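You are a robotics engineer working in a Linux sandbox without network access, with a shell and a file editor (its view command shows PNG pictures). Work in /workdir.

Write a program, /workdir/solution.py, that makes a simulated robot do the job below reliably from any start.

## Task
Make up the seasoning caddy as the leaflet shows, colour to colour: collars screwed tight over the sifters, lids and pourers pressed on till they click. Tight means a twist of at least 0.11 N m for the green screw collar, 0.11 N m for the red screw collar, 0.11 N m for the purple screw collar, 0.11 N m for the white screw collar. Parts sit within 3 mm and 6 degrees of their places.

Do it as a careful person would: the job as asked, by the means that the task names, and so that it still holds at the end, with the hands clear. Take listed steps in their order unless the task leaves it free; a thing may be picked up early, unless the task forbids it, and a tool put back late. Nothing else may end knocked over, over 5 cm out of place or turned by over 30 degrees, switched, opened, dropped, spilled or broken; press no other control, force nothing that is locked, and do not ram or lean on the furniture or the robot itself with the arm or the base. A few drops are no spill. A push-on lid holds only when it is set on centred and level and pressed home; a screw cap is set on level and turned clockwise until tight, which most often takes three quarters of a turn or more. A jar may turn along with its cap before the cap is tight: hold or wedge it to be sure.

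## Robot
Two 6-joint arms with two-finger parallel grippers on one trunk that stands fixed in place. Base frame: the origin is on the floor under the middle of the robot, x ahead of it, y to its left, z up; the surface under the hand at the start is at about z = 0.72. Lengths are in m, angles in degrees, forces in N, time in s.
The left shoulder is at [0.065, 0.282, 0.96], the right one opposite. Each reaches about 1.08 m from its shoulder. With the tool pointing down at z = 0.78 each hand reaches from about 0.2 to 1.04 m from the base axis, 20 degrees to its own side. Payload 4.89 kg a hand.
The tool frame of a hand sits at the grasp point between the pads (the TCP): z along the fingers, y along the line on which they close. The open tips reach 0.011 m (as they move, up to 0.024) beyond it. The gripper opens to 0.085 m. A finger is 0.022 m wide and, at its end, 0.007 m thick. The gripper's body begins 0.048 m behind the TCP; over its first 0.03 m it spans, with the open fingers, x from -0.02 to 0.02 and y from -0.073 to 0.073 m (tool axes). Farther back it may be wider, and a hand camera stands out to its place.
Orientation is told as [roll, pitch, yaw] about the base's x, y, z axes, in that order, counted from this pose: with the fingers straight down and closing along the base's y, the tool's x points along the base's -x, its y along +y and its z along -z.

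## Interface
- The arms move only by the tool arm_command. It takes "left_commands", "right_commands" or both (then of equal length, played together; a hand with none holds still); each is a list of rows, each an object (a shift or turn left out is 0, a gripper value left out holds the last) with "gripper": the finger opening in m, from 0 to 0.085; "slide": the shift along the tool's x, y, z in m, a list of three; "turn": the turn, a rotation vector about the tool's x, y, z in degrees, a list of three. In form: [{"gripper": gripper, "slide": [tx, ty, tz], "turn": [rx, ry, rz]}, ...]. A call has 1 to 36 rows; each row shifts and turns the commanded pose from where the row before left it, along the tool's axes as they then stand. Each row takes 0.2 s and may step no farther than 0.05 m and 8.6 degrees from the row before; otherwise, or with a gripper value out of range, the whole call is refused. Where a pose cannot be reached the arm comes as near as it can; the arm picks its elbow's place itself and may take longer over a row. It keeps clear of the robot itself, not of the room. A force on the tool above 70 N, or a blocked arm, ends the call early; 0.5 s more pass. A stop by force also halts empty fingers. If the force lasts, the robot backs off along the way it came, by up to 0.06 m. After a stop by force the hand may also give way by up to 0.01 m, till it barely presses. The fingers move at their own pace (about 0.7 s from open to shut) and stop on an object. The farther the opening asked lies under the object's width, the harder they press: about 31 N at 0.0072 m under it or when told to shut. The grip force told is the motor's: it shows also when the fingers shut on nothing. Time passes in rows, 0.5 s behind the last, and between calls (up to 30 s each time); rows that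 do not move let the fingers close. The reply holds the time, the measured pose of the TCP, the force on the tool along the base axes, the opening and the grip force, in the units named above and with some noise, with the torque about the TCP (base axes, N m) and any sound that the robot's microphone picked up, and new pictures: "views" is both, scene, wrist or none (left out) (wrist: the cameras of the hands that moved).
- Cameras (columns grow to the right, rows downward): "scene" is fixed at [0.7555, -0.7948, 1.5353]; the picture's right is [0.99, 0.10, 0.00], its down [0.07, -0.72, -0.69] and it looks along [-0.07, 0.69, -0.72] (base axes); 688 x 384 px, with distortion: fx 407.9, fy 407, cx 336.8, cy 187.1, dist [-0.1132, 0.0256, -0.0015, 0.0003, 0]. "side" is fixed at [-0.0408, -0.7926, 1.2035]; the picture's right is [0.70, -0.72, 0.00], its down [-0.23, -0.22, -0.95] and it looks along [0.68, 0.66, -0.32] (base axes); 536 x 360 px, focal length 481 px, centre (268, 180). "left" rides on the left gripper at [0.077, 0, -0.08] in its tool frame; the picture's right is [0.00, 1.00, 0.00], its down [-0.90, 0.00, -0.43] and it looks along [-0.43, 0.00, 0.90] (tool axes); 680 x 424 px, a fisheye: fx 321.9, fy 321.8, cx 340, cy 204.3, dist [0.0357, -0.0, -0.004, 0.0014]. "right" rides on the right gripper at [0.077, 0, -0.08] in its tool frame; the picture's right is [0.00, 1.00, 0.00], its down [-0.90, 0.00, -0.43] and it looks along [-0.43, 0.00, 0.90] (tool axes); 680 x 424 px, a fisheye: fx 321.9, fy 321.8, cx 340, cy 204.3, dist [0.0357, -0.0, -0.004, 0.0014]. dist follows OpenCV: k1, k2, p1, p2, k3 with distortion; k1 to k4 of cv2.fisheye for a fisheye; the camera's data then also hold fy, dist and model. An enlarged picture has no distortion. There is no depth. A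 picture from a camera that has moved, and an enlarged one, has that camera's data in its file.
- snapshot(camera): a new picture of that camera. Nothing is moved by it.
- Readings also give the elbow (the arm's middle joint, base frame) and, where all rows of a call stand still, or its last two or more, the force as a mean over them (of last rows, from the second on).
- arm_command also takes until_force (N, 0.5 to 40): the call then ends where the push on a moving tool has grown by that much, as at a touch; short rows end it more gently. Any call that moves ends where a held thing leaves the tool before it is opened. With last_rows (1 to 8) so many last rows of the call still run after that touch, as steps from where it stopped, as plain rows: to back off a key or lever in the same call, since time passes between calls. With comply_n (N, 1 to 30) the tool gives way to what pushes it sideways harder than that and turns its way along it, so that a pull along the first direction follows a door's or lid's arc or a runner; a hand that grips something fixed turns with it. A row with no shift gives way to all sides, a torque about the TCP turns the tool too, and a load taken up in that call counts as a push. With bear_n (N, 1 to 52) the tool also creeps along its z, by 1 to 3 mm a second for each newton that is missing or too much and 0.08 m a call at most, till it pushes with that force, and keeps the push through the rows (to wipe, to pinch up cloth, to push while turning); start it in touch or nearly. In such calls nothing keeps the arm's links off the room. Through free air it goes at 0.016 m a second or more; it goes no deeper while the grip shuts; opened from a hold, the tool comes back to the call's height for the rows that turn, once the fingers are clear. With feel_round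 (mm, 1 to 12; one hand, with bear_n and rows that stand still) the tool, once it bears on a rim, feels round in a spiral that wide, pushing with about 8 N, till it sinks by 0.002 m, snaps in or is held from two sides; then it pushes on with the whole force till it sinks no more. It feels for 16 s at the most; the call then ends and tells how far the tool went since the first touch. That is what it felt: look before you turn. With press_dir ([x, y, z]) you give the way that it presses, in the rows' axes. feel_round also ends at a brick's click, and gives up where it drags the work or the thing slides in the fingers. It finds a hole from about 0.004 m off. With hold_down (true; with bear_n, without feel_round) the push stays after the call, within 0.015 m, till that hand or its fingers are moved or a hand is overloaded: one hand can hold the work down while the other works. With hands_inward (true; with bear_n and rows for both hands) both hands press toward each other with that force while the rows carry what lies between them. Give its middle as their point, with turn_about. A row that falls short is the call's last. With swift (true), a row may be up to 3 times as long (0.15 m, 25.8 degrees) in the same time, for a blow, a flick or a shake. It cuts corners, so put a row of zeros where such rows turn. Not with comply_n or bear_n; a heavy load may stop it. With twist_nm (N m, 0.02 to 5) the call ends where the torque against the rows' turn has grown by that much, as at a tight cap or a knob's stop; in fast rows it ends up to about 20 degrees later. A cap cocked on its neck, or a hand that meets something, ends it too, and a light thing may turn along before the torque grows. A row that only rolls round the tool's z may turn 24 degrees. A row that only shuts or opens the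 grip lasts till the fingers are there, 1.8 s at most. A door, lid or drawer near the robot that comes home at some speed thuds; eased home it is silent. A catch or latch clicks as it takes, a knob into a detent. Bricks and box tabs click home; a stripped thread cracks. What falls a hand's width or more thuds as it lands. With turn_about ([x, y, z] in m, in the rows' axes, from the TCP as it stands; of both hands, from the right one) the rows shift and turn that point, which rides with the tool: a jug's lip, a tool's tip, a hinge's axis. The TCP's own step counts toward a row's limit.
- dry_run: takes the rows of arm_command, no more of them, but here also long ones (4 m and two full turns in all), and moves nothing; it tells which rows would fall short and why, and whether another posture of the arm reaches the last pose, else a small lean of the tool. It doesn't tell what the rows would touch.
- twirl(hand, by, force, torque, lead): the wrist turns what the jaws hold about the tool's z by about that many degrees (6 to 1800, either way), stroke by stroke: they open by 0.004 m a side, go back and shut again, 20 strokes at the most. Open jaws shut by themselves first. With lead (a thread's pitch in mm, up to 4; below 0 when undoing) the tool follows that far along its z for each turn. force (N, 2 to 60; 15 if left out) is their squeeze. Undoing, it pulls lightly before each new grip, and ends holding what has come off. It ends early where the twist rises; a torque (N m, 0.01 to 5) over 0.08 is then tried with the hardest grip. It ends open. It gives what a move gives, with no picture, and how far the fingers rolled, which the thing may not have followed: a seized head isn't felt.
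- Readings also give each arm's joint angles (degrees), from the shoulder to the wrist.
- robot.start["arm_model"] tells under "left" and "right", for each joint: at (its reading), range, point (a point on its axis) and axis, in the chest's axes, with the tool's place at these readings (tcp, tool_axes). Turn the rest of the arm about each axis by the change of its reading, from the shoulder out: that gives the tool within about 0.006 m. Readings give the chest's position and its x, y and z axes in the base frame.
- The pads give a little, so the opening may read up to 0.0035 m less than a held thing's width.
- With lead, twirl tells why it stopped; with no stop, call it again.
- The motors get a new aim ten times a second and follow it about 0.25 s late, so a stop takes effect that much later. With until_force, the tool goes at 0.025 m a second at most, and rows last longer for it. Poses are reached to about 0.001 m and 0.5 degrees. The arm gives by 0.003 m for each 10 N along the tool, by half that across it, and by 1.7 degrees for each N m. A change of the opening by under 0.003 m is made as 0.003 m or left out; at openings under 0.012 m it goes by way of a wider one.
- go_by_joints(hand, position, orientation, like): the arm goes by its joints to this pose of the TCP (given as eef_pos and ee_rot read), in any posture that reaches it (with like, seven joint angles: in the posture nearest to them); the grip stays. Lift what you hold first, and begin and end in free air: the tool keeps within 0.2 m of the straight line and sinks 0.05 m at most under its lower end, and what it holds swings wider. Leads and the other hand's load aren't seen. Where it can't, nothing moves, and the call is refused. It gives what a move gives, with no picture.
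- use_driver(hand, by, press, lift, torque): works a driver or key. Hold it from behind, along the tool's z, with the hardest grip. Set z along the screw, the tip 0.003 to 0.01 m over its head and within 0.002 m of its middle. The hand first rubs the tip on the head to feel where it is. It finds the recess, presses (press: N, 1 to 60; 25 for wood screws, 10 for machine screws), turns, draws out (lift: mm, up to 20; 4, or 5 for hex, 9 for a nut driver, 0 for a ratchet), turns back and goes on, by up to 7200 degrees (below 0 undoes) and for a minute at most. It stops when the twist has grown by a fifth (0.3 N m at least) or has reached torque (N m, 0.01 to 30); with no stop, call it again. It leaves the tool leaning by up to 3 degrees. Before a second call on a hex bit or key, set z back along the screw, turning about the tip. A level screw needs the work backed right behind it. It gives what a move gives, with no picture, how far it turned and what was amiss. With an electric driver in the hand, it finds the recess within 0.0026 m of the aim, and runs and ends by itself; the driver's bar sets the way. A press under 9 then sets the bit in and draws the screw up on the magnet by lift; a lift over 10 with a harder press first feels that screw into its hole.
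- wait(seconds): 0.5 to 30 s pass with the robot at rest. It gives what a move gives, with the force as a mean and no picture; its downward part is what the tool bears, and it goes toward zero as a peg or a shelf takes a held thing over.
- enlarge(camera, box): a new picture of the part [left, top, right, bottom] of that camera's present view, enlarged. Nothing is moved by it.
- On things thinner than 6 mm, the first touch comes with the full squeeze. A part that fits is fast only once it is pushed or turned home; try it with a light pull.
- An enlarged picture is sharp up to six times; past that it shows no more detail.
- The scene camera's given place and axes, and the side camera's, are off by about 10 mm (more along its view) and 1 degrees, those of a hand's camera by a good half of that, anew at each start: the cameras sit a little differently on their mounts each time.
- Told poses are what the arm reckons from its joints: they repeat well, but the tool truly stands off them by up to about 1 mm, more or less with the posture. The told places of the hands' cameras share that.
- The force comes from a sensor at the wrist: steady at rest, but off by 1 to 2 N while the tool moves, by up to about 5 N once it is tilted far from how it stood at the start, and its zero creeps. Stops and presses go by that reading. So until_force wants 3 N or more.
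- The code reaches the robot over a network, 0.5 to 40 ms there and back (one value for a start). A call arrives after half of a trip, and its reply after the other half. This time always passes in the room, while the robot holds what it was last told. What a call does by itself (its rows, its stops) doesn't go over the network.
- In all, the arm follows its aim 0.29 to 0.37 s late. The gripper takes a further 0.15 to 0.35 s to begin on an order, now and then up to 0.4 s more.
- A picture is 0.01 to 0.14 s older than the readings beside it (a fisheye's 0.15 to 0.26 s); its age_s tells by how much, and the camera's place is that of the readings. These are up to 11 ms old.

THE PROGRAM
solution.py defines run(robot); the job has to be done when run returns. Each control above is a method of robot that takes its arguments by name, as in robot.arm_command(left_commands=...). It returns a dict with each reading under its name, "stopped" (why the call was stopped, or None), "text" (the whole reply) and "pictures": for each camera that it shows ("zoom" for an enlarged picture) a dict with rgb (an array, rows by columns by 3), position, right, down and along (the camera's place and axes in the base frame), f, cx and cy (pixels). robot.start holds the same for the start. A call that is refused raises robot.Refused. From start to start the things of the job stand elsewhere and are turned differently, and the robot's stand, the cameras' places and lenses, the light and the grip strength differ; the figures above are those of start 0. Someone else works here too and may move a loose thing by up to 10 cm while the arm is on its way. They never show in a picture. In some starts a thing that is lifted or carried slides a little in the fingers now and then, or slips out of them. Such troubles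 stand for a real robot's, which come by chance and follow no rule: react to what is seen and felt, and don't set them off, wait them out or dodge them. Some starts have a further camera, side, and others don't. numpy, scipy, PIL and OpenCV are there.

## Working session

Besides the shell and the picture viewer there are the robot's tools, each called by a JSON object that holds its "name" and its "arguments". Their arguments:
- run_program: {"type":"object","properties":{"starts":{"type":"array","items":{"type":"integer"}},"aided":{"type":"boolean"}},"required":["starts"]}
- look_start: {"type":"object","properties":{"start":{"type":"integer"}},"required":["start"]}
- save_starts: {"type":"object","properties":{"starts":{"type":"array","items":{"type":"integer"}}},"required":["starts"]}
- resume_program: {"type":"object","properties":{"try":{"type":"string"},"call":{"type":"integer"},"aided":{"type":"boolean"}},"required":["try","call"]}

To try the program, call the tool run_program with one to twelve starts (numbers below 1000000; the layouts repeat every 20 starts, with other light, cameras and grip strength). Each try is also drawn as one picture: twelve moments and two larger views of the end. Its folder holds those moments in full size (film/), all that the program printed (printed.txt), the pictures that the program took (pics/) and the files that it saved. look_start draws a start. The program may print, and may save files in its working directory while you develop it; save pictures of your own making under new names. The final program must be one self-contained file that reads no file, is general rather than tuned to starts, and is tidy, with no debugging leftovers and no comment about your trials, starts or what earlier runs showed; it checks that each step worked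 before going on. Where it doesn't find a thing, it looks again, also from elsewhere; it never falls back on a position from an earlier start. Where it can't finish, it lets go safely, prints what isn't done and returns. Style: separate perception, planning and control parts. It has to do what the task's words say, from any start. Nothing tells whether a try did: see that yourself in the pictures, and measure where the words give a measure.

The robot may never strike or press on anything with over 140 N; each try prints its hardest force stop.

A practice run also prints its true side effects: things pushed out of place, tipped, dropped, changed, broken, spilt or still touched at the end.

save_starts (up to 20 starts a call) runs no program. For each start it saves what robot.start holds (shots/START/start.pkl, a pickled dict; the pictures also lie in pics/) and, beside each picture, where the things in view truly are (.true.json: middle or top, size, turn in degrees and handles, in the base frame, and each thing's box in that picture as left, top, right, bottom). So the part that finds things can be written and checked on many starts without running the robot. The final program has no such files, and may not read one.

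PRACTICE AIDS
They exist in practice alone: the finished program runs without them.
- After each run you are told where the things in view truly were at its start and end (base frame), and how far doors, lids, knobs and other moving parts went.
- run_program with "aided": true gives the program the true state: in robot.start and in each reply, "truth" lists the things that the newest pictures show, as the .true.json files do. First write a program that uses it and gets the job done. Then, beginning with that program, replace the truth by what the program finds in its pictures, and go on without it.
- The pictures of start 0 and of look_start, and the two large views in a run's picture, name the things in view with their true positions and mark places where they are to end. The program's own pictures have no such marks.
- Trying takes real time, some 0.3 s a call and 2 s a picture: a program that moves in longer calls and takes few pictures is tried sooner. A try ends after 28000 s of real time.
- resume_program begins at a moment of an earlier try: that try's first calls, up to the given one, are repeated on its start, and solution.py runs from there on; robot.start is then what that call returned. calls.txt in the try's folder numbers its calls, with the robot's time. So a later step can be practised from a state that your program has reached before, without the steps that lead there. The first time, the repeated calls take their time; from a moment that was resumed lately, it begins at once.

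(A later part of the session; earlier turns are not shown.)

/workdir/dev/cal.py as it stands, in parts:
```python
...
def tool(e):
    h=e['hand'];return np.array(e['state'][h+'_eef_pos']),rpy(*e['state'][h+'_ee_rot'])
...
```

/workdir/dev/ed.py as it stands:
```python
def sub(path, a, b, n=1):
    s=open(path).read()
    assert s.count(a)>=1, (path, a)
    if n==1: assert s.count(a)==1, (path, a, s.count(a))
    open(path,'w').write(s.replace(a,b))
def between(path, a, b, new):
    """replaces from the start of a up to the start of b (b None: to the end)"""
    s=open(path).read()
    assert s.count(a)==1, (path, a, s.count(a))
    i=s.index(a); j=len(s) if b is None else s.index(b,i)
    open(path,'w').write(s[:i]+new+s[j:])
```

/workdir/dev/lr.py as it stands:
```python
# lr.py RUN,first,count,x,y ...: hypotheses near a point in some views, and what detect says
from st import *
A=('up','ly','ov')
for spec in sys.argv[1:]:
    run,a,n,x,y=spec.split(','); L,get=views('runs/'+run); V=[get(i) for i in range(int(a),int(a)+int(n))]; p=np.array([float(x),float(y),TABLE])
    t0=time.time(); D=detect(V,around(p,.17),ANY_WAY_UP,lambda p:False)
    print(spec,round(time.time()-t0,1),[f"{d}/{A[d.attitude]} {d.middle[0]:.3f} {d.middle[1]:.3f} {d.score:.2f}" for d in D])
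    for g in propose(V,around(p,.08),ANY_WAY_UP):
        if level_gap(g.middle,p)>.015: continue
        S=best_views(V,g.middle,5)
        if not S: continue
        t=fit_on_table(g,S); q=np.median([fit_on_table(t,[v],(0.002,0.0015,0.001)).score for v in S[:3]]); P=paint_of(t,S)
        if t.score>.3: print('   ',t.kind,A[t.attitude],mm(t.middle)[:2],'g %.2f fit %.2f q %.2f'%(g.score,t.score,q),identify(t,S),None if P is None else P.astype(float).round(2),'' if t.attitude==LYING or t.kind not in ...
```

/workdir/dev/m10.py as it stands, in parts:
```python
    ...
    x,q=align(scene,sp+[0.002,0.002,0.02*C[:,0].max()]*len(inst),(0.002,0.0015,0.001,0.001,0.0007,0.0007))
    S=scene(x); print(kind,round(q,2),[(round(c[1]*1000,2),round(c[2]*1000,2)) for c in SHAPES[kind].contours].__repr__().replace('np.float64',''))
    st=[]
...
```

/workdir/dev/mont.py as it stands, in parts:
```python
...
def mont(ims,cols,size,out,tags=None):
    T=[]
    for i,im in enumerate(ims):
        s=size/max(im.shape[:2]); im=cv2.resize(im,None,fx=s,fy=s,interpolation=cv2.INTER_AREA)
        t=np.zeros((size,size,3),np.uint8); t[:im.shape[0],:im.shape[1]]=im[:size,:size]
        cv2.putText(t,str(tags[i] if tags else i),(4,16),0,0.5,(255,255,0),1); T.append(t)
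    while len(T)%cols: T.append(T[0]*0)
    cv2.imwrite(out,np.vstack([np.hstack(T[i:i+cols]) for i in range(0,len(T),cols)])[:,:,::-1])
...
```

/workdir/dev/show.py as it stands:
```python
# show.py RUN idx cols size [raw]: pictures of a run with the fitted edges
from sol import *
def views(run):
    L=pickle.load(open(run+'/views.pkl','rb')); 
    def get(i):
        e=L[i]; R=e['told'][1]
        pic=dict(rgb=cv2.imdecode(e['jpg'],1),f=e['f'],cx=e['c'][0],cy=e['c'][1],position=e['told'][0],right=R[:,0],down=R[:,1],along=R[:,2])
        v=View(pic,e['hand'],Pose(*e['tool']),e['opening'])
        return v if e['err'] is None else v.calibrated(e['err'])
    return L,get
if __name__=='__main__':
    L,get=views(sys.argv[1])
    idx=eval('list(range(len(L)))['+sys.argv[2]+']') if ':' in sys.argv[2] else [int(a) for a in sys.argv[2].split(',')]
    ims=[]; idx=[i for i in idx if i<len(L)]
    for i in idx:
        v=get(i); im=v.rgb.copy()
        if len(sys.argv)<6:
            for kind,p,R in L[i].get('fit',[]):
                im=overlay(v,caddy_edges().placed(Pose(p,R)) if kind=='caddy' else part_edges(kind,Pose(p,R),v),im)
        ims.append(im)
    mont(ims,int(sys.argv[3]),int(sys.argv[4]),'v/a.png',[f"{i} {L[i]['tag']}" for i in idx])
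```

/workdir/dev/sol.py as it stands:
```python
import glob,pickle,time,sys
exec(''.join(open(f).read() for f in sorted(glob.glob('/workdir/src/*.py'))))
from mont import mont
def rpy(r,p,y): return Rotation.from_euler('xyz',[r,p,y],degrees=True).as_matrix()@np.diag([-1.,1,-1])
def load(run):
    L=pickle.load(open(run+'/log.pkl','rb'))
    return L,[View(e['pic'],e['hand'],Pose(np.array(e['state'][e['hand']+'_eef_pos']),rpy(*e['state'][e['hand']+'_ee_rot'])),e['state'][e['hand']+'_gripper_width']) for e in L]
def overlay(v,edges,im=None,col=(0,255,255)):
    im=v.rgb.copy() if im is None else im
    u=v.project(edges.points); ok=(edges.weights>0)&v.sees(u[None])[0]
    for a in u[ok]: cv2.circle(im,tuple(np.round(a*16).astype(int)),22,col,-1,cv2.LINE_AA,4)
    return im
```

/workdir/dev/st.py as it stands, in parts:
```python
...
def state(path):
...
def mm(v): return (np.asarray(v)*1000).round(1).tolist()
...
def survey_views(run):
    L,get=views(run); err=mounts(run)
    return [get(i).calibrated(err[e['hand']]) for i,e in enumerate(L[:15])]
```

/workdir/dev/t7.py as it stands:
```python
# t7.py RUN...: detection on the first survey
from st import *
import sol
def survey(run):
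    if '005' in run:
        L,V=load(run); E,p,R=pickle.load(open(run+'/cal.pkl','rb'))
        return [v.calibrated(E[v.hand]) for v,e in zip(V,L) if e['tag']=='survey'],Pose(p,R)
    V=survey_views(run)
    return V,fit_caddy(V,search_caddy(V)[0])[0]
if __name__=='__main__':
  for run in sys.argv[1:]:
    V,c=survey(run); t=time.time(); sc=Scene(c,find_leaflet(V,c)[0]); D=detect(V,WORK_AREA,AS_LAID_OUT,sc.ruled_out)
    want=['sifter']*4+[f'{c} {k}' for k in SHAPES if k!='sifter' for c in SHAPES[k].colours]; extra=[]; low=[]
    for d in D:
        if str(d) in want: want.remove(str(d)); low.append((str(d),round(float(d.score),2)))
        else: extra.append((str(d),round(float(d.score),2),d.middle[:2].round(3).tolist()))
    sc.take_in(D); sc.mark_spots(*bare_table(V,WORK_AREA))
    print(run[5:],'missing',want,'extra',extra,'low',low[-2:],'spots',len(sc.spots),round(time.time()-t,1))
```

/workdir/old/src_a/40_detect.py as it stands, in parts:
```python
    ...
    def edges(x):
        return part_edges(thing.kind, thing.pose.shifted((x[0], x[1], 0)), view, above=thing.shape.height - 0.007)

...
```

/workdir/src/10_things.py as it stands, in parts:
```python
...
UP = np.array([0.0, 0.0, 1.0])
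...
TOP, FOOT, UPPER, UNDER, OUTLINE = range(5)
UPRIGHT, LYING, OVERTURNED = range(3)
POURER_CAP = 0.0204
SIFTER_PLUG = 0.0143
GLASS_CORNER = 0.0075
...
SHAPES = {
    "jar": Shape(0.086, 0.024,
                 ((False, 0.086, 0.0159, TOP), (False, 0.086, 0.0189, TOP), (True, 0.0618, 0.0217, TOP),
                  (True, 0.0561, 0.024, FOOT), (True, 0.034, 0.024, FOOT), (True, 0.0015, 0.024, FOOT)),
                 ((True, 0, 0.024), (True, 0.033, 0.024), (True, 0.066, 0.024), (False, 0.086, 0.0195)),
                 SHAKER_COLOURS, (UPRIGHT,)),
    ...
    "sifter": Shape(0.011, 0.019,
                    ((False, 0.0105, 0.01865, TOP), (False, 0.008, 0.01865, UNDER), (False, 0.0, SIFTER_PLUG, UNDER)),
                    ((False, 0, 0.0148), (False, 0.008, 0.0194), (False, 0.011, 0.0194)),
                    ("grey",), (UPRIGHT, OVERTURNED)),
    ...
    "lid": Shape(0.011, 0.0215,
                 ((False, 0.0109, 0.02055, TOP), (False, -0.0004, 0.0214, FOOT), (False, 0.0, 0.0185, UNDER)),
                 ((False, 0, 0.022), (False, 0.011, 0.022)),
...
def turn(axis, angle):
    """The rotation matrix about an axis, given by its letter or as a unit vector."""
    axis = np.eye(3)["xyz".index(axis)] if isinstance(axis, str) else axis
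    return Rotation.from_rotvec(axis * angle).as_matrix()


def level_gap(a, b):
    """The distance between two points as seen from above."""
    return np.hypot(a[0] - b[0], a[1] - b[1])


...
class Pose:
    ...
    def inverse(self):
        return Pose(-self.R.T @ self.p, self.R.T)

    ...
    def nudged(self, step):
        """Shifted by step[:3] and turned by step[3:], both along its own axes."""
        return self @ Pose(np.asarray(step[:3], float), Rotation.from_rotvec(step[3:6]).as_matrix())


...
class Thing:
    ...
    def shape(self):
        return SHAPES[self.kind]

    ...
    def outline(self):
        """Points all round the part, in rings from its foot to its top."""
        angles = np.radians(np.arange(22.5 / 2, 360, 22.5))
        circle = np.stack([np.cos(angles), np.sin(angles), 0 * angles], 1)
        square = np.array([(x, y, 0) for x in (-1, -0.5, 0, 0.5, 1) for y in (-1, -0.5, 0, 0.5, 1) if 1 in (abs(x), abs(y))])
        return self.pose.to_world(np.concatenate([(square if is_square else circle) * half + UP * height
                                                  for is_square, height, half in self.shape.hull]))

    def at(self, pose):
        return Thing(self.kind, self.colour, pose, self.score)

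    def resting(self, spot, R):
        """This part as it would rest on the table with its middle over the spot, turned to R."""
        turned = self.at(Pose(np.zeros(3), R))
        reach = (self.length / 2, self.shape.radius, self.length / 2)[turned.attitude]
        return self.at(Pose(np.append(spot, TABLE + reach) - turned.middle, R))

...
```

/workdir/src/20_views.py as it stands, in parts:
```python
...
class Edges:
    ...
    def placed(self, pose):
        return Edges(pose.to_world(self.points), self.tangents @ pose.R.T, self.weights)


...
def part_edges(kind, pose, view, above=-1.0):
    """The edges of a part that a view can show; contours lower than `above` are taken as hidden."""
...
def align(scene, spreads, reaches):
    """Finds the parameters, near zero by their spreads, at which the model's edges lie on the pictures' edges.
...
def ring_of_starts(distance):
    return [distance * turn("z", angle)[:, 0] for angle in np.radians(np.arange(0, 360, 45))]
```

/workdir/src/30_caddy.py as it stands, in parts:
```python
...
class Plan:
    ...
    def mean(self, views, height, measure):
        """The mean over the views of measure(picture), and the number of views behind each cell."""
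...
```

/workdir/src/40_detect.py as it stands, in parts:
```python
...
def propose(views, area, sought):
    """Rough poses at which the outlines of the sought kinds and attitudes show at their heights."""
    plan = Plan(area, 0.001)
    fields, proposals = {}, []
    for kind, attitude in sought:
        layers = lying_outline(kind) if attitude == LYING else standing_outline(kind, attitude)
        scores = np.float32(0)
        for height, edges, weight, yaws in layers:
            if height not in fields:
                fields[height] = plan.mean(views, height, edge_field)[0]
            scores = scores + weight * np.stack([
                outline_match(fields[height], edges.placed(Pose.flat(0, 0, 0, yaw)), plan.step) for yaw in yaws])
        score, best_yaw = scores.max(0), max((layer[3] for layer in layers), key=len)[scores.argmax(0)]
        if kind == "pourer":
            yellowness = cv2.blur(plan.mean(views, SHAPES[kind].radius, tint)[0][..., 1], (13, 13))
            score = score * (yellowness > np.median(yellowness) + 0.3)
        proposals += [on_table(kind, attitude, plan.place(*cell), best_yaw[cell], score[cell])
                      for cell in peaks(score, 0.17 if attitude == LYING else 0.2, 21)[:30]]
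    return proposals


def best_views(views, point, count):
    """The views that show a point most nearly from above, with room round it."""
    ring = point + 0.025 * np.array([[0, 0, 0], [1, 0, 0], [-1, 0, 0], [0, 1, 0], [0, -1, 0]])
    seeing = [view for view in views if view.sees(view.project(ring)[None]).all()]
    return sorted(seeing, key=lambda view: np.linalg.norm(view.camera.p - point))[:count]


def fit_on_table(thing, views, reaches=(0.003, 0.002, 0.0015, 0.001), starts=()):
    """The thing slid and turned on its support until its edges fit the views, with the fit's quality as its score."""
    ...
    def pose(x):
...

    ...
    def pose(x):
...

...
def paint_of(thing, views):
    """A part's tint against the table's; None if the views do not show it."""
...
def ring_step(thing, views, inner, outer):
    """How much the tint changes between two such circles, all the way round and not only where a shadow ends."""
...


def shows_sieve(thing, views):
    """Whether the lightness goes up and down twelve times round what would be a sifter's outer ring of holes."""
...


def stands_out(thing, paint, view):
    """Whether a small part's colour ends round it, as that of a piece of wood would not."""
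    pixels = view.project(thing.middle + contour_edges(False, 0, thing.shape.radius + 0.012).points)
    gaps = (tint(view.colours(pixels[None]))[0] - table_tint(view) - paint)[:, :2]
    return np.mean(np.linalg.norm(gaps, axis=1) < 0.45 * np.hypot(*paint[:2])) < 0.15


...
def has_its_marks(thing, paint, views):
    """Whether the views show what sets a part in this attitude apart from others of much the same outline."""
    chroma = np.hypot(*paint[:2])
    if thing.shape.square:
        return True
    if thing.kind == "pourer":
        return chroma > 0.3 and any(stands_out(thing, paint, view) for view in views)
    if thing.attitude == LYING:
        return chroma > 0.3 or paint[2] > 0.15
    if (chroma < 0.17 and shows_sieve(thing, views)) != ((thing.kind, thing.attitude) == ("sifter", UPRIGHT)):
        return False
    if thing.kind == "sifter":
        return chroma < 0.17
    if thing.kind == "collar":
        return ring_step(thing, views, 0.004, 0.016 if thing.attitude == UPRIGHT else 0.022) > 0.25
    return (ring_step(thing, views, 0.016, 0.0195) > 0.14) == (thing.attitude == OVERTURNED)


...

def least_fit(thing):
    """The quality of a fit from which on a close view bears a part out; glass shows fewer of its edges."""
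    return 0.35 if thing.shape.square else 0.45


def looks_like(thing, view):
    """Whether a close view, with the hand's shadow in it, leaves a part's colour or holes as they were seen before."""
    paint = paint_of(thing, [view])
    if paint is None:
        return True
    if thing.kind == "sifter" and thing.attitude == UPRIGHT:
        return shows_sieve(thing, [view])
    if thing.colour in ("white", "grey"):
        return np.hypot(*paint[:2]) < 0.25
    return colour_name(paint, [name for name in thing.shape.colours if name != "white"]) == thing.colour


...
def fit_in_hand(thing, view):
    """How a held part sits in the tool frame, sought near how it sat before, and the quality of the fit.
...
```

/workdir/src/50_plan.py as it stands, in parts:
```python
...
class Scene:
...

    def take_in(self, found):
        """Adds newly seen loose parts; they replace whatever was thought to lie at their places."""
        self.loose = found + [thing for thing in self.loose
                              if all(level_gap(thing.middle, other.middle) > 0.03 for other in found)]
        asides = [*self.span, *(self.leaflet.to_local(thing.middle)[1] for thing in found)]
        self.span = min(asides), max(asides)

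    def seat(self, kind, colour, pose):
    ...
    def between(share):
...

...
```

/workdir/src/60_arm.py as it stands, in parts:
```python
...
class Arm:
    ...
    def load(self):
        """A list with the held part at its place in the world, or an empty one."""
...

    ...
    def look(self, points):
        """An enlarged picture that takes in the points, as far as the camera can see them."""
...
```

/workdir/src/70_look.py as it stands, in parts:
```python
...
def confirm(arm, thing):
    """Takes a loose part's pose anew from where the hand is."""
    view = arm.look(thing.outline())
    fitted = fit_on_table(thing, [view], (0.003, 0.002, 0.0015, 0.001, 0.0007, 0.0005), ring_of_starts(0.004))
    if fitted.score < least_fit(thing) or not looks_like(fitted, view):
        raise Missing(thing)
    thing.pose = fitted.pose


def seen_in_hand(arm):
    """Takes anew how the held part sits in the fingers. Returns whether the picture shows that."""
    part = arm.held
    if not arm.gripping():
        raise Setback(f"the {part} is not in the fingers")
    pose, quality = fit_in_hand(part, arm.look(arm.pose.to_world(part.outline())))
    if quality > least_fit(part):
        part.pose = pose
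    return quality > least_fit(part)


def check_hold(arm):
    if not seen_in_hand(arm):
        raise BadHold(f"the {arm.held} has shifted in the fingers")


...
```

View /workdir/v/a.png

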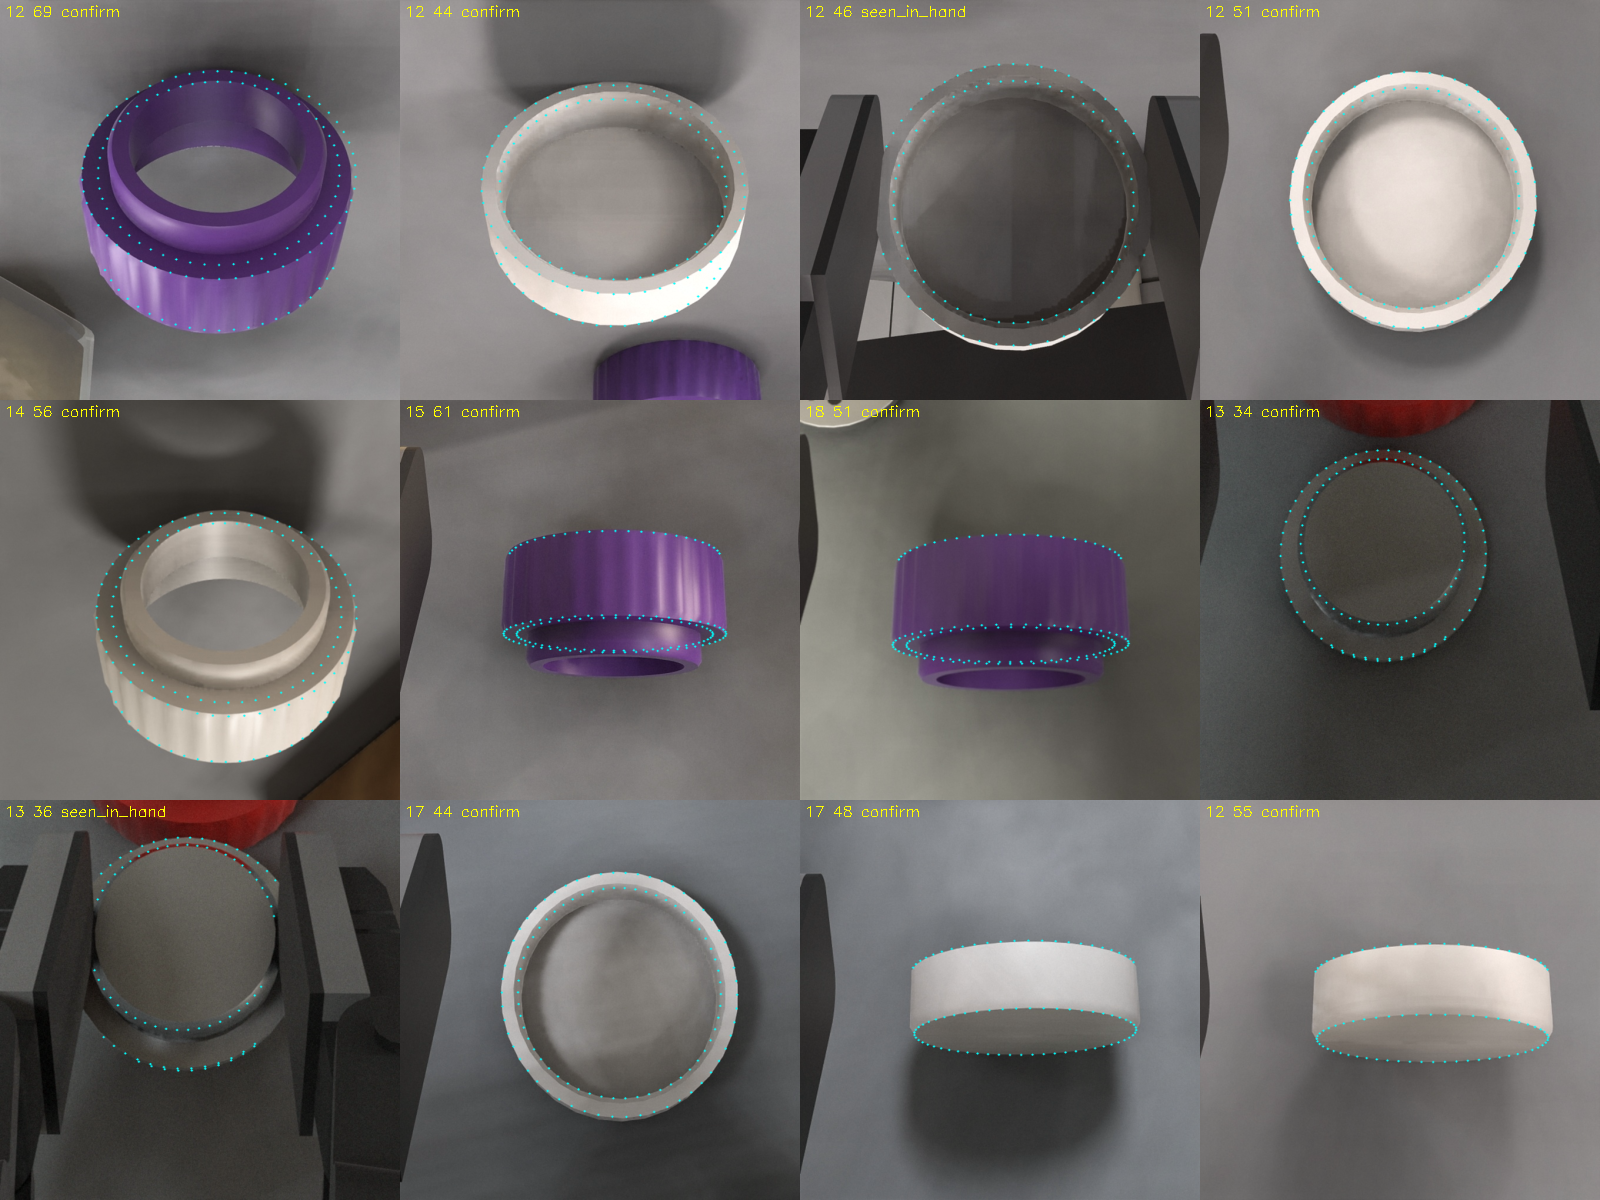

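```bash
cd /workdir && export PYTHONPATH=$PYTHONPATH:dev && cat > /tmp/p.py <<'E'
from ed import *
sub('src/10_things.py','(False, 0.0, 0.0185, UNDER)','(False, 0.0, 0.0191, UNDER)')
sub('src/10_things.py','SIFTER_PLUG = 0.0143','SIFTER_PLUG = 0.0148')
sub('src/10_things.py','(False, 0.0, SIFTER_PLUG, UNDER)','(False, 0.0, 0.0138, UNDER)')
sub('src/10_things.py','((False, 0, 0.0148), (False, 0.008','((False, 0, SIFTER_PLUG), (False, 0.008')
sub('src/10_things.py','''    def resting(self, spot, R):''','''    def turned_round(self):
        """A lid or collar with its widest band in the same place and its top toward the other side."""
        return self.at(self.pose @ Pose(UP * self.shape.hull[1][1], turn("x", np.pi)))

    def resting(self, spot, R):''')
sub('src/40_detect.py','''21)[:30]]
    return proposals
''','''21)[:30]]
    return proposals + [guess.turned_round() for guess in proposals if guess.attitude == LYING and guess.kind != "pourer"]
''')
E
python3 /tmp/p.py
cat > dev/t14.py <<'E'
from st import *
for spec in '024_start12:44,45,46,47,51,52,53,54 024_start14:44,45 024_start15:44,45,46,47 024_start17:44,45,46,47 024_start13:34,35,36,37'.split():
    run,idx=spec.split(':'); L,get=views('runs/'+run); out=[]
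    for i in map(int,idx.split(',')):
        v=get(i); kind,p,R=L[i]['fit'][-1]; t=Thing(kind,'white' if kind=='lid' else 'grey',Pose(p,R))
        if L[i]['tag']=='confirm':
            f=fit_on_table(t,[v],(0.003, 0.002, 0.0015, 0.001, 0.0007, 0.0005), ring_of_starts(0.004)); out.append((i,'c',t.attitude,round(f.score,2),mm(f.middle-t.middle)[:2]))
        else:
            P,q=fit_in_hand(t.at(v.tool.inverse()@t.pose),v); out.append((i,'h',t.attitude,round(q,2)))
    print(run,*out)
E
python3 dev/t14.py | sed 's/np.float64//g'; python3 dev/lr.py 024_start12,66,3,0.485,-0.348 024_start15,58,3,0.453,-0.268 024_start18,48,3,0.692,0.148 024_start14,53,3,0.692,-0.204
```

```text
024_start12 (44, 'c', 1, (0.49), [0.0, -1.0]) (45, 'c', 1, (0.59), [0.2, -0.2]) (46, 'h', 1, (0.82)) (47, 'h', 2, (0.85)) (51, 'c', 2, (0.98), [0.0, -0.1]) (52, 'c', 2, (0.91), [0.0, -0.0]) (53, 'h', 2, (0.88)) (54, 'h', 1, (0.93))
024_start14 (44, 'c', 1, (0.51), [0.4, -0.3]) (45, 'c', 1, (0.59), [0.2, -0.3])
024_start15 (44, 'c', 1, (0.53), [-0.1, -0.2]) (45, 'c', 1, (0.53), [-0.0, -0.1]) (46, 'h', 1, (0.65)) (47, 'h', 2, (0.61))
024_start17 (44, 'c', 2, (0.77), [-0.1, -0.0]) (45, 'c', 2, (0.55), [0.1, 0.2]) (46, 'h', 2, (0.94)) (47, 'h', 1, (0.88))
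024_start13 (34, 'c', 2, (0.85), [-0.0, -0.1]) (35, 'c', 2, (0.89), [0.1, -0.1]) (36, 'h', 2, (0.72)) (37, 'h', 1, (0.66))
024_start12,66,3,0.485,-0.348 13.6 ['sifter/up 0.381 -0.190 1.57', 'red jar/up 0.369 -0.309 1.41', 'white jar/up 0.483 -0.453 1.40', 'purple collar/ly 0.486 -0.347 1.18', 'brown cruet/up 0.647 -0.343 0.96', 'red lid/ly 0.540 -0.222 0.79']
    sifter up [494.8, -343.9] g 0.24 fit 0.34 q 0.32 None [ 0.24 -0.29 -0.36] steps 0.08 0.60
    collar ly [489.1, -352.2] g 0.47 fit 0.45 q 0.50 purple [ 0.37 -0.41 -0.23] 
    lid ly [489.0, -351.1] g 0.24 fit 0.39 q 0.51 purple [ 0.39 -0.42 -0.23] 
    collar ly [485.6, -347.3] g 0.47 fit 0.70 q 0.71 purple [ 0.37 -0.41 -0.23] 
024_start15,58,3,0.453,-0.268 16.9 ['purple lid/up 0.420 -0.186 1.45', 'green jar/up 0.455 -0.374 1.33', 'purple collar/ly 0.451 -0.271 1.14', 'white lid/up 0.376 -0.105 1.04', 'yellow pourer/ly 0.572 -0.430 1.01', 'red lid/ly 0.573 -0.351 0.80', 'red lid/ly 0.536 -0.331 0.78']
    sifter up [452.1, -267.1] g 0.25 fit 0.33 q 0.35 None [ 0.3  -0.33 -0.32] steps 0.10 0.44
    collar ly [457.2, -272.2] g 0.45 fit 0.46 q 0.54 purple [ 0.34 -0.38 -0.21] 
    collar ly [451.5, -270.6] g 0.45 fit 0.66 q 0.67 purple [ 0.34 -0.38 -0.2 ] 
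024_start18,48,3,0.692,0.148 10.7 ['sifter/up 0.762 0.158 1.77', 'sifter/up 0.619 0.120 1.74', 'sifter/up 0.721 0.019 1.55', 'red lid/up 0.663 0.213 1.45', 'green collar/up 0.583 0.195 1.35', 'red collar/up 0.554 0.039 1.28', 'purple collar/ly 0.688 0.134 1.20', 'white collar/ly 0.774 0.289 0.69']
    collar ly [687.7, 134.0] g 0.49 fit 0.71 q 0.70 purple [ 0.36 -0.41 -0.27] 
024_start14,53,3,0.692,-0.204 13.2 ['white collar/ly 0.687 -0.200 1.38', 'white lid/ly 0.576 -0.270 1.32', 'white collar/ly 0.793 -0.231 0.75', 'brown pourer/up 0.793 -0.324 0.70']
    collar ly [690.2, -205.8] g 0.66 fit 0.68 q 0.71 white [0.02 0.04 0.57] 
    collar ly [687.0, -200.5] g 0.66 fit 0.64 q 0.71 white [0.02 0.04 0.57] 
```

```bash
cd /workdir && export PYTHONPATH=$PYTHONPATH:dev && cat > dev/t15.py <<'E'
from st import *
ims=[]
for spec in '024_start12:44,45 024_start14:44,45 024_start15:44,45 024_start17:45'.split():
    run,idx=spec.split(':'); L,get=views('runs/'+run); out=[]
    for i in map(int,idx.split(',')):
        v=get(i); kind,p,R=L[i]['fit'][-1]; t=Thing(kind,'white',Pose(p,R))
        c=Pose(t.middle); rel=c.inverse()@t.pose
        f=lambda x: c.nudged(x)@rel
        x,q=align(lambda x:[(v,part_edges(kind,f(x),v))],(.003,.003,.002,.05,.05,.05),(.002,.0015,.001,.0007,.0005,.0005))
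        print(run,i,mm(x[:3]),np.degrees(x[3:]).round(1),round(q,2),'heading',round(np.degrees(t.heading)))
        ims.append(overlay(v,part_edges(kind,f(x),v)))
mont(ims,4,400,'v/a.png',None)
E
python3 dev/t15.py
```

```text
024_start12 44 [1.0, -2.2, 1.4] [0.3 0.2 2.2] 0.84 heading 124
024_start12 45 [0.5, -0.6, 0.3] [-0.2 -0.2  0.6] 0.86 heading 125
024_start14 44 [1.4, -1.1, 0.9] [-0.1 -0.1 -1.1] 0.83 heading 136
024_start14 45 [1.0, -1.0, 0.6] [-0.  -0.1 -3.7] 0.85 heading 139
024_start15 44 [-0.0, -1.0, 2.9] [-0.  0.  1.] 0.6 heading 120
024_start15 45 [0.4, -0.8, 2.2] [0.6 0.3 0.2] 0.52 heading 120
024_start17 45 [-0.1, -0.1, 1.1] [ 0.4 -0.4 -0. ] 0.92 heading 0
```

```bash
cd /workdir && export PYTHONPATH=$PYTHONPATH:dev && cat > dev/t15.py <<'E'
from st import *
import dataclasses
items=[]
for spec in '024_start12:44,45,51,52,55,56 024_start14:44,45 024_start15:44,45 024_start17:44,45,48,49'.split():
    run,idx=spec.split(':'); L,get=views('runs/'+run); out=[]
    for i in map(int,idx.split(',')):
        v=get(i); kind,p,R=L[i]['fit'][-1]; items.append((v,Thing(kind,'white',Pose(p,R))))
up=[]
for run in ('023_start21','023_start24','023_start25'):
    L,get=views('runs/'+run)
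    for i,e in enumerate(L):
        for kind,p,R in e.get('fit',[])[-1:]:
            if kind=='lid' and e['tag']=='confirm': up.append((get(i),Thing(kind,'white',Pose(p,R))))
base=SHAPES['lid']
for z,ro,ri in ((-.0004,.0214,.0191),(-.0002,.0215,.0192),(0,.0216,.0192),(0,.0216,.0194),(-.0002,.0216,.0193)):
    SHAPES['lid']=dataclasses.replace(base,contours=(base.contours[0],(False,z,ro,FOOT),(False,z,ri,UNDER)))
    F=lambda v,t: fit_on_table(t,[v],(0.003, 0.002, 0.0015, 0.001, 0.0007, 0.0005))
    print(z,ro,ri,np.round([F(v,t).score for v,t in items],2), 'up',np.round(np.percentile([F(v,t).score for v,t in up],(0,25,50)),2), np.round(np.mean([np.linalg.norm(F(v,t).pose.p-t.pose.p) for v,t in up])*1000,2))
E
python3 dev/t15.py
```

```text
-0.0004 0.0214 0.0191 [0.57 0.59 0.99 0.92 0.96 0.93 0.63 0.58 0.47 0.57 0.96 0.64 0.95 0.97] up [0.79 0.89 0.91] 0.0
-0.0002 0.0215 0.0192 [0.68 0.77 0.99 0.93 0.98 0.93 0.74 0.59 0.44 0.56 0.98 0.92 0.95 0.97] up [0.77 0.89 0.91] 0.01
0 0.0216 0.0192 [0.77 0.81 0.99 0.93 0.97 0.94 0.75 0.58 0.44 0.5  0.99 0.89 0.96 0.97] up [0.75 0.89 0.91] 0.02
0 0.0216 0.0194 [0.78 0.87 0.89 0.84 0.97 0.94 0.75 0.64 0.48 0.53 0.98 0.92 0.96 0.97] up [0.75 0.89 0.91] 0.02
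-0.0002 0.0216 0.0193 [0.78 0.86 0.97 0.82 0.98 0.92 0.78 0.62 0.46 0.58 0.98 0.92 0.95 0.97] up [0.75 0.89 0.92] 0.05
```

```bash
cd /workdir && export PYTHONPATH=$PYTHONPATH:dev && cat > /tmp/p.py <<'E'
from ed import *
sub('src/10_things.py','(False, -0.0004, 0.0214, FOOT), (False, 0.0, 0.0191, UNDER)','(False, 0.0, 0.0216, FOOT), (False, 0.0, 0.0193, UNDER)')
E
python3 /tmp/p.py; cat > dev/t15.py <<'E'
from st import *
for run in sorted(glob.glob('runs/023_*')+glob.glob('runs/024_*')):
    L,get=views(run); out=[]
    for i,e in enumerate(L):
        for kind,p,R in e.get('fit',[])[-1:]:
            if kind=='lid' and e['tag']=='confirm':
                t=Thing(kind,'white',Pose(p,R)); v=get(i)
                if t.attitude==LYING: continue
                f=fit_on_table(t,[v],(0.002, 0.0015, 0.001, 0.0007, 0.0005))
                s='%d:%s %.2f'%(i,'UlO'[t.attitude],ring_step(f,[v],.016,.0197))
                if t.attitude==OVERTURNED:
                    g=fit_on_table(t.turned_round(),[v],(0.003,0.002, 0.0015, 0.001, 0.0007, 0.0005)); s+='(asU q%.2f %.2f)'%(g.score,ring_step(g,[v],.016,.0197))
                if f.score>.45: out.append(s)
    print(run[5:],*out)
E
python3 dev/t15.py
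```

```text
023_start20 134:U 0.00 135:U 0.00 138:U 0.03 139:U 0.03 146:U 0.02 147:U 0.03 154:U 0.05 155:U 0.05 158:U 0.03 159:U 0.03 166:U 0.02 167:U 0.03
023_start21 134:U 0.01 135:U 0.02 138:U 0.03 139:U 0.05 146:U 0.04 147:U 0.04 154:U 0.04 155:U 0.06 162:U 0.02 163:U 0.03
023_start22 131:U 0.01 132:U 0.02 139:U 0.02 140:U 0.03 147:U 0.01 148:U 0.02 155:U 0.00 156:U 0.01
023_start23
023_start24 148:U 0.00 149:U 0.01 152:U 0.01 153:U 0.01 160:U 0.00 161:U 0.04 168:U 0.01 169:U 0.01 176:U 0.01 177:U 0.01
023_start25 142:U 0.02 143:U 0.03 150:U 0.03 151:U 0.03 158:U 0.02 159:U 0.04 166:U 0.00 167:U 0.02 170:U 0.01 171:U 0.06
023_start26
023_start27
023_start28 152:U 0.00 153:U 0.01 160:U 0.05 161:U 0.08 168:U 0.01 169:U 0.03 176:U 0.02 177:U 0.03
023_start29 139:U 0.00 140:U 0.01 143:U 0.00 144:U 0.01 151:U 0.01 152:U 0.02 155:U 0.01 156:U 0.01 163:U 0.00 164:U 0.02 171:U 0.00 172:U 0.01
023_start30
023_start31
024_start12 37:U 0.01 38:U 0.05 51:O 0.37(asU q0.45 0.29) 52:O 0.22(asU q0.59 0.20)
024_start13 44:U 0.03 45:U 0.02
024_start14 37:U 0.00 38:U 0.02
024_start15 37:U 0.01 38:U 0.01
024_start17 37:U 0.00 38:U 0.03 44:O 0.46(asU q0.45 0.44) 45:O 0.19(asU q0.49 0.15)
024_start18 37:U 0.00 38:U 0.02
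```

```bash
cd /workdir && export PYTHONPATH=$PYTHONPATH:dev && cat > /tmp/p.py <<'E'
from ed import *
sub('src/40_detect.py','''def stands_out(thing''','''def shows_rim(thing, views):
    """Whether a lid shows the rim round its open end."""
    return ring_step(thing, views, 0.016, 0.0197) > 0.13


def stands_out(thing''')
sub('src/40_detect.py','''    return (ring_step(thing, views, 0.016, 0.0195) > 0.14) == (thing.attitude == OVERTURNED)''','''    return shows_rim(thing, views) == (thing.attitude == OVERTURNED)''')
between('src/40_detect.py','def least_fit(thing):','    if thing.colour in ("white", "grey")','''def least_fit(thing):
    """The quality of a fit from which on a close view bears a part out; glass and undersides show fewer edges."""
    return 0.35 if thing.shape.square or thing.attitude not in (UPRIGHT, thing.shape.attitudes[0]) else 0.45


def looks_like(thing, view):
    """Whether a close view, with the hand's shadow in it, leaves a part's colour and marks as they were seen before."""
    paint = paint_of(thing, [view])
    if paint is None:
        return True
    if (thing.kind, thing.attitude) == ("sifter", UPRIGHT):
        return shows_sieve(thing, [view])
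    if (thing.kind, thing.attitude) == ("lid", UPRIGHT) and shows_rim(thing, [view]):
        return False
''')
sub('src/70_look.py','''    fitted = fit_on_table(thing, [view], (0.003, 0.002, 0.0015, 0.001, 0.0007, 0.0005), ring_of_starts(0.004))
''','''    fitted = fit_on_table(thing, [view], (0.003, 0.002, 0.0015, 0.001, 0.0007, 0.0005),
                          ring_of_starts(0.004) + ring_of_starts(0.009))
''')
between('src/70_look.py','''    pose, quality = fit_in_hand(part''','def check_hold','''    placed, = arm.load()
    pose, quality = fit_in_hand(part, arm.look(placed.outline()))
    if quality > least_fit(placed):
        part.pose = pose
    return quality > least_fit(placed)


''')
between('src/50_plan.py','    def take_in(self, found):','        asides = ','''    def take_in(self, found):
        """Adds newly seen loose parts. Each replaces what was thought to lie at its place, unless that is far surer."""
        for thing in found:
            rivals = [other for other in self.loose if level_gap(thing.middle, other.middle) < 0.03]
            if all(str(other) == str(thing) or other.score < thing.score + 0.3 for other in rivals):
                self.loose = [thing] + [other for other in self.loose if other not in rivals]
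''')
E
python3 /tmp/p.py; (python3 dev/t7.py runs/023_* runs/024_* > /tmp/t7a.txt 2>&1 &) ; python3 dev/t7.py runs/022_* runs/005_* > /tmp/t7b.txt 2>&1; sleep 1; cat /tmp/t7a.txt /tmp/t7b.txt
```

```text
022_start0 missing ['red lid'] extra [] low [('yellow pourer', 1.03), ('brown pourer', 0.9)] spots 34 16.6
022_start11 missing ['red lid'] extra [] low [('brown cruet', 1.0), ('brown pourer', 0.77)] spots 48 17.6
022_start13 missing ['red lid', 'green lid'] extra [] low [('yellow pourer', 0.96), ('purple collar', 0.93)] spots 36 18.4
022_start16 missing ['red lid'] extra [] low [('brown cruet', 0.98), ('brown pourer', 0.93)] spots 38 18.2
022_start2 missing ['red lid', 'green lid', 'brown pourer'] extra [] low [('green collar', 1.05), ('brown cruet', 1.0)] spots 47 14.9
022_start5 missing ['red lid'] extra [] low [('yellow pourer', 1.14), ('brown pourer', 1.0)] spots 46 15.5
022_start7 missing ['red lid'] extra [] low [('brown pourer', 0.98), ('yellow pourer', 0.96)] spots 41 13.3
022_start9 missing ['red lid'] extra [] low [('brown cruet', 1.0), ('brown pourer', 0.89)] spots 66 19.1
005_start0 missing ['red lid'] extra [] low [('brown cruet', 1.07), ('brown pourer', 0.81)] spots 34 12.7
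005_start1 missing ['red lid'] extra [] low [('white collar', 0.93), ('brown cruet', 0.88)] spots 32 13.5
005_start2 missing ['brown pourer'] extra [] low [('yellow pourer', 1.03), ('brown cruet', 0.95)] spots 59 13.0
005_start3 missing ['red lid'] extra [] low [('brown cruet', 1.13), ('brown pourer', 1.01)] spots 133 11.6
005_start4 missing [] extra [] low [('brown pourer', 1.03), ('yellow pourer', 0.94)] spots 36 12.1
005_start5 missing ['red lid'] extra [] low [('brown pourer', 1.09), ('yellow pourer', 0.86)] spots 50 14.1
005_start6 missing ['red lid'] extra [] low [('yellow pourer', 1.07), ('brown cruet', 1.06)] spots 44 13.7
005_start7 missing ['sifter', 'purple jar', 'white collar', 'red lid', 'green lid'] extra [] low [('purple collar', 0.87), ('red collar', 0.78)] spots 34 15.7
005_start8 missing ['red lid'] extra [] low [('yellow pourer', 1.06), ('brown pourer', 0.84)] spots 87 15.3
005_start9 missing ['red lid'] extra [] low [('yellow pourer', 0.98), ('brown pourer', 0.72)] spots 85 13.4
```

```bash
cd /workdir && export PYTHONPATH=$PYTHONPATH:dev && cat /tmp/t7a.txt; grep -n "look_round" -A1 runs/023_start20/trace.txt | cut -c1-250 | head; grep -n "overturned" runs/024_*/printed.txt; cat dev/feat.py | head -40
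```

```text
240:# 1197.3 look_round [537.0, 72.0, 901.7]
241-  loose 4 ['brown pourer(l) 0.629 -0.275 1.06', 'yellow cruet 0.651 -0.412 1.01', 'yellow pourer(l) 0.747 0.088 0.98', 'brown cruet 0.880 -0.443 0.89']
runs/024_start12/printed.txt:4:overturned white lid pics 48 [ 0.42  -0.092] want 2 got (2, [-0.3, -0.2], 1.57)
runs/024_start15/printed.txt:4:overturned white lid pics 48 [ 0.373 -0.108] want 2 got (0, [4.0, 3.4], 1.22)
# feat.py: per-hypothesis raw samples, cached
from t7 import *
out=[]
for f in sorted(glob.glob('runs/*/hyp.pkl')):
    run=f[:-8]; C=pickle.load(open(f,'rb'))
    if '005' in run:
        L,V=load(run); E,p,R=pickle.load(open(run+'/cal.pkl','rb')); V=[v.calibrated(E[v.hand]) for v,e in zip(V,L) if e['tag']=='survey']
    else: V=survey_views(run)
    D=[Thing(k,c,Pose(p,R),s) for k,c,p,R,s in C['D']]
    for k,p,R,g,fit,q in C['H']:
        t=Thing(k,'',Pose(p,R),fit); S=best_views(V,t.middle,5)
        if not S: continue
        near=[d for d in D if np.hypot(*(d.middle-t.middle)[:2])<.025]
        lab=near[0] if near else None
        true=bool(lab and lab.kind==k and np.hypot(*(lab.middle-t.middle)[:2])<.003)
        e=dict(run=run[5:],kind=k,p=t.middle,g=g,fit=fit,q=q,true=true,lab=str(lab) if lab else '-',colour=lab.colour if lab else '',paint=paint_of(t,S),ppm=[v.pixels_per_metre(t.middle) for v in S])
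        if k in('sifter','lid','collar'):
            a=np.linspace(0,2*np.pi,72,endpoint=False); r=np.arange(0,0.0261,0.0005)
            P=t.pose.to_world(np.stack([r[:,None]*np.cos(a),r[:,None]*np.sin(a),0*a+0*r[:,None]+t.shape.height],-1))
            e['polar']=np.array([tint(v.colours(v.project(P)))-table_tint(v) for v in S],np.float16)
        out.append(e)
pickle.dump(out,open('dev/feat.pkl','wb')); print(len(out))
```

```bash
cd /workdir && export PYTHONPATH=$PYTHONPATH:dev && pkill -f t7.py; cat runs/024_start15/printed.txt runs/024_start17/printed.txt | head -30; sed -n 236,262p runs/023_start20/trace.txt | cut -c1-220; cat > dev/t15.py <<'E'
from st import *
R=((.016,.0197),(.016,.0195),(.016,.019),(.015,.0185),(.017,.019),(.012,.017))
rows={}
for run in sorted(glob.glob('runs/023_*')+glob.glob('runs/022_*')):
    try: sc,_=state(run+'/s_survey.pkl')
    except Exception as e: print(run,e); continue
    V=survey_views(run)
    for t in sc.loose:
        if t.kind=='lid':
            S=best_views(V,t.middle,5); f=fit_on_table(t,S)
            rows.setdefault(t.colour,[]).append([ring_step(f,S,*r) for r in R])
for c,v in rows.items(): print(c,len(v),'max',np.max(v,0).round(2),'med',np.median(v,0).round(2))
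E
python3 dev/t15.py
```

```text
dropped sifter pics 31 [ 0.351 -0.067] want 2 got (0, [-11.8, 41.3], 1.71)
end sifter pics 34 [ 0.339 -0.026] want 0 got (0, [0.2, -0.2], 1.71)
on edge white lid pics 41 [ 0.373 -0.108] want 1 got (1, [-4.3, -2.4], 1.06)
overturned white lid pics 48 [ 0.373 -0.108] want 2 got (0, [4.0, 3.4], 1.22)
end white lid pics 51 [ 0.377 -0.105] want 0 got (0, [0.0, -0.2], 1.26)
on edge purple collar pics 58 [ 0.453 -0.268] want 1 got (1, [4.4, -4.3], 1.02)
FAILED collar Missing('the purple collar is not where it was') ['    confirm(arm, thing)', '  File "solution.py", line 1736, in confirm']
The caddy is made up.
dropped sifter pics 31 [0.369 0.1  ] want 2 got (0, [-21.7, -18.5], 1.76)
end sifter pics 34 [0.347 0.082] want 0 got (0, [0.1, 0.3], 1.77)
on edge white lid pics 41 [0.405 0.131] want 1 got (2, [-22.1, 6.9], 1.58)
 brought white lid 1
 brought white lid 0
end white lid pics 52 [0.405 0.132] want 0 got (0, [1.9, -0.4], 1.48)
FAILED collar Missing('the purple collar is not where it was') ['    confirm(arm, thing)', '  File "solution.py", line 1736, in confirm']
The caddy is made up.
 pic 167 table green lid [480.8, 203.6, 720.0] d [-0.6, 0.9] 0.0 q 0.93
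 pic 168 hand green lid [-0.3, 0.0, 25.2] d [-0.2, 0.0, 0.0] [0.0, 0.0, 0.0] q 0.94 w 0.0428
    1195.7 arm_command {} [536.9, 71.6, 921.4] F [-0.4, -0.3, 0.2] T [0.03, -0.05, -0.01] w 0.0319 ['heard: thud', 'stopped in row 7 (right hand): the held thing left the tool']
# 1195.7 recover the right arm was stopped: stopped in row 7 (right hand): the held thing left the tool; the commanded pose is now the measured one
# 1197.3 look_round [537.0, 72.0, 901.7]
  loose 4 ['brown pourer(l) 0.629 -0.275 1.06', 'yellow cruet 0.651 -0.412 1.01', 'yellow pourer(l) 0.747 0.088 0.98', 'brown cruet 0.880 -0.443 0.89']
# 1208.1 survey_again (0.03, 0.08)
  loose 4 ['yellow cruet 0.651 -0.413 1.13', 'yellow pourer(l) 0.747 0.088 1.04', 'brown cruet 0.879 -0.443 0.97', 'brown pourer(l) 0.629 -0.275 0.89']
# 1278.0 survey_again (-0.04, -0.07)
  loose 4 ['yellow pourer(l) 0.747 0.088 1.05', 'yellow cruet 0.651 -0.413 1.04', 'brown cruet 0.879 -0.443 0.93', 'brown pourer(l) 0.628 -0.275 0.89']
# 1366.5 withdraw
purple 20 max [0.13 0.12 0.09 0.06 0.07 0.02] med [0.1  0.08 0.05 0.03 0.05 0.01]
green 19 max [0.15 0.13 0.1  0.08 0.09 0.03] med [0.11 0.1  0.07 0.05 0.06 0.01]
red 20 max [0.29 0.26 0.19 0.14 0.16 0.06] med [0.19 0.16 0.1  0.06 0.1  0.02]
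white 20 max [0.12 0.09 0.05 0.03 0.05 0.01] med [0.08 0.06 0.03 0.01 0.03 0.  ]
```

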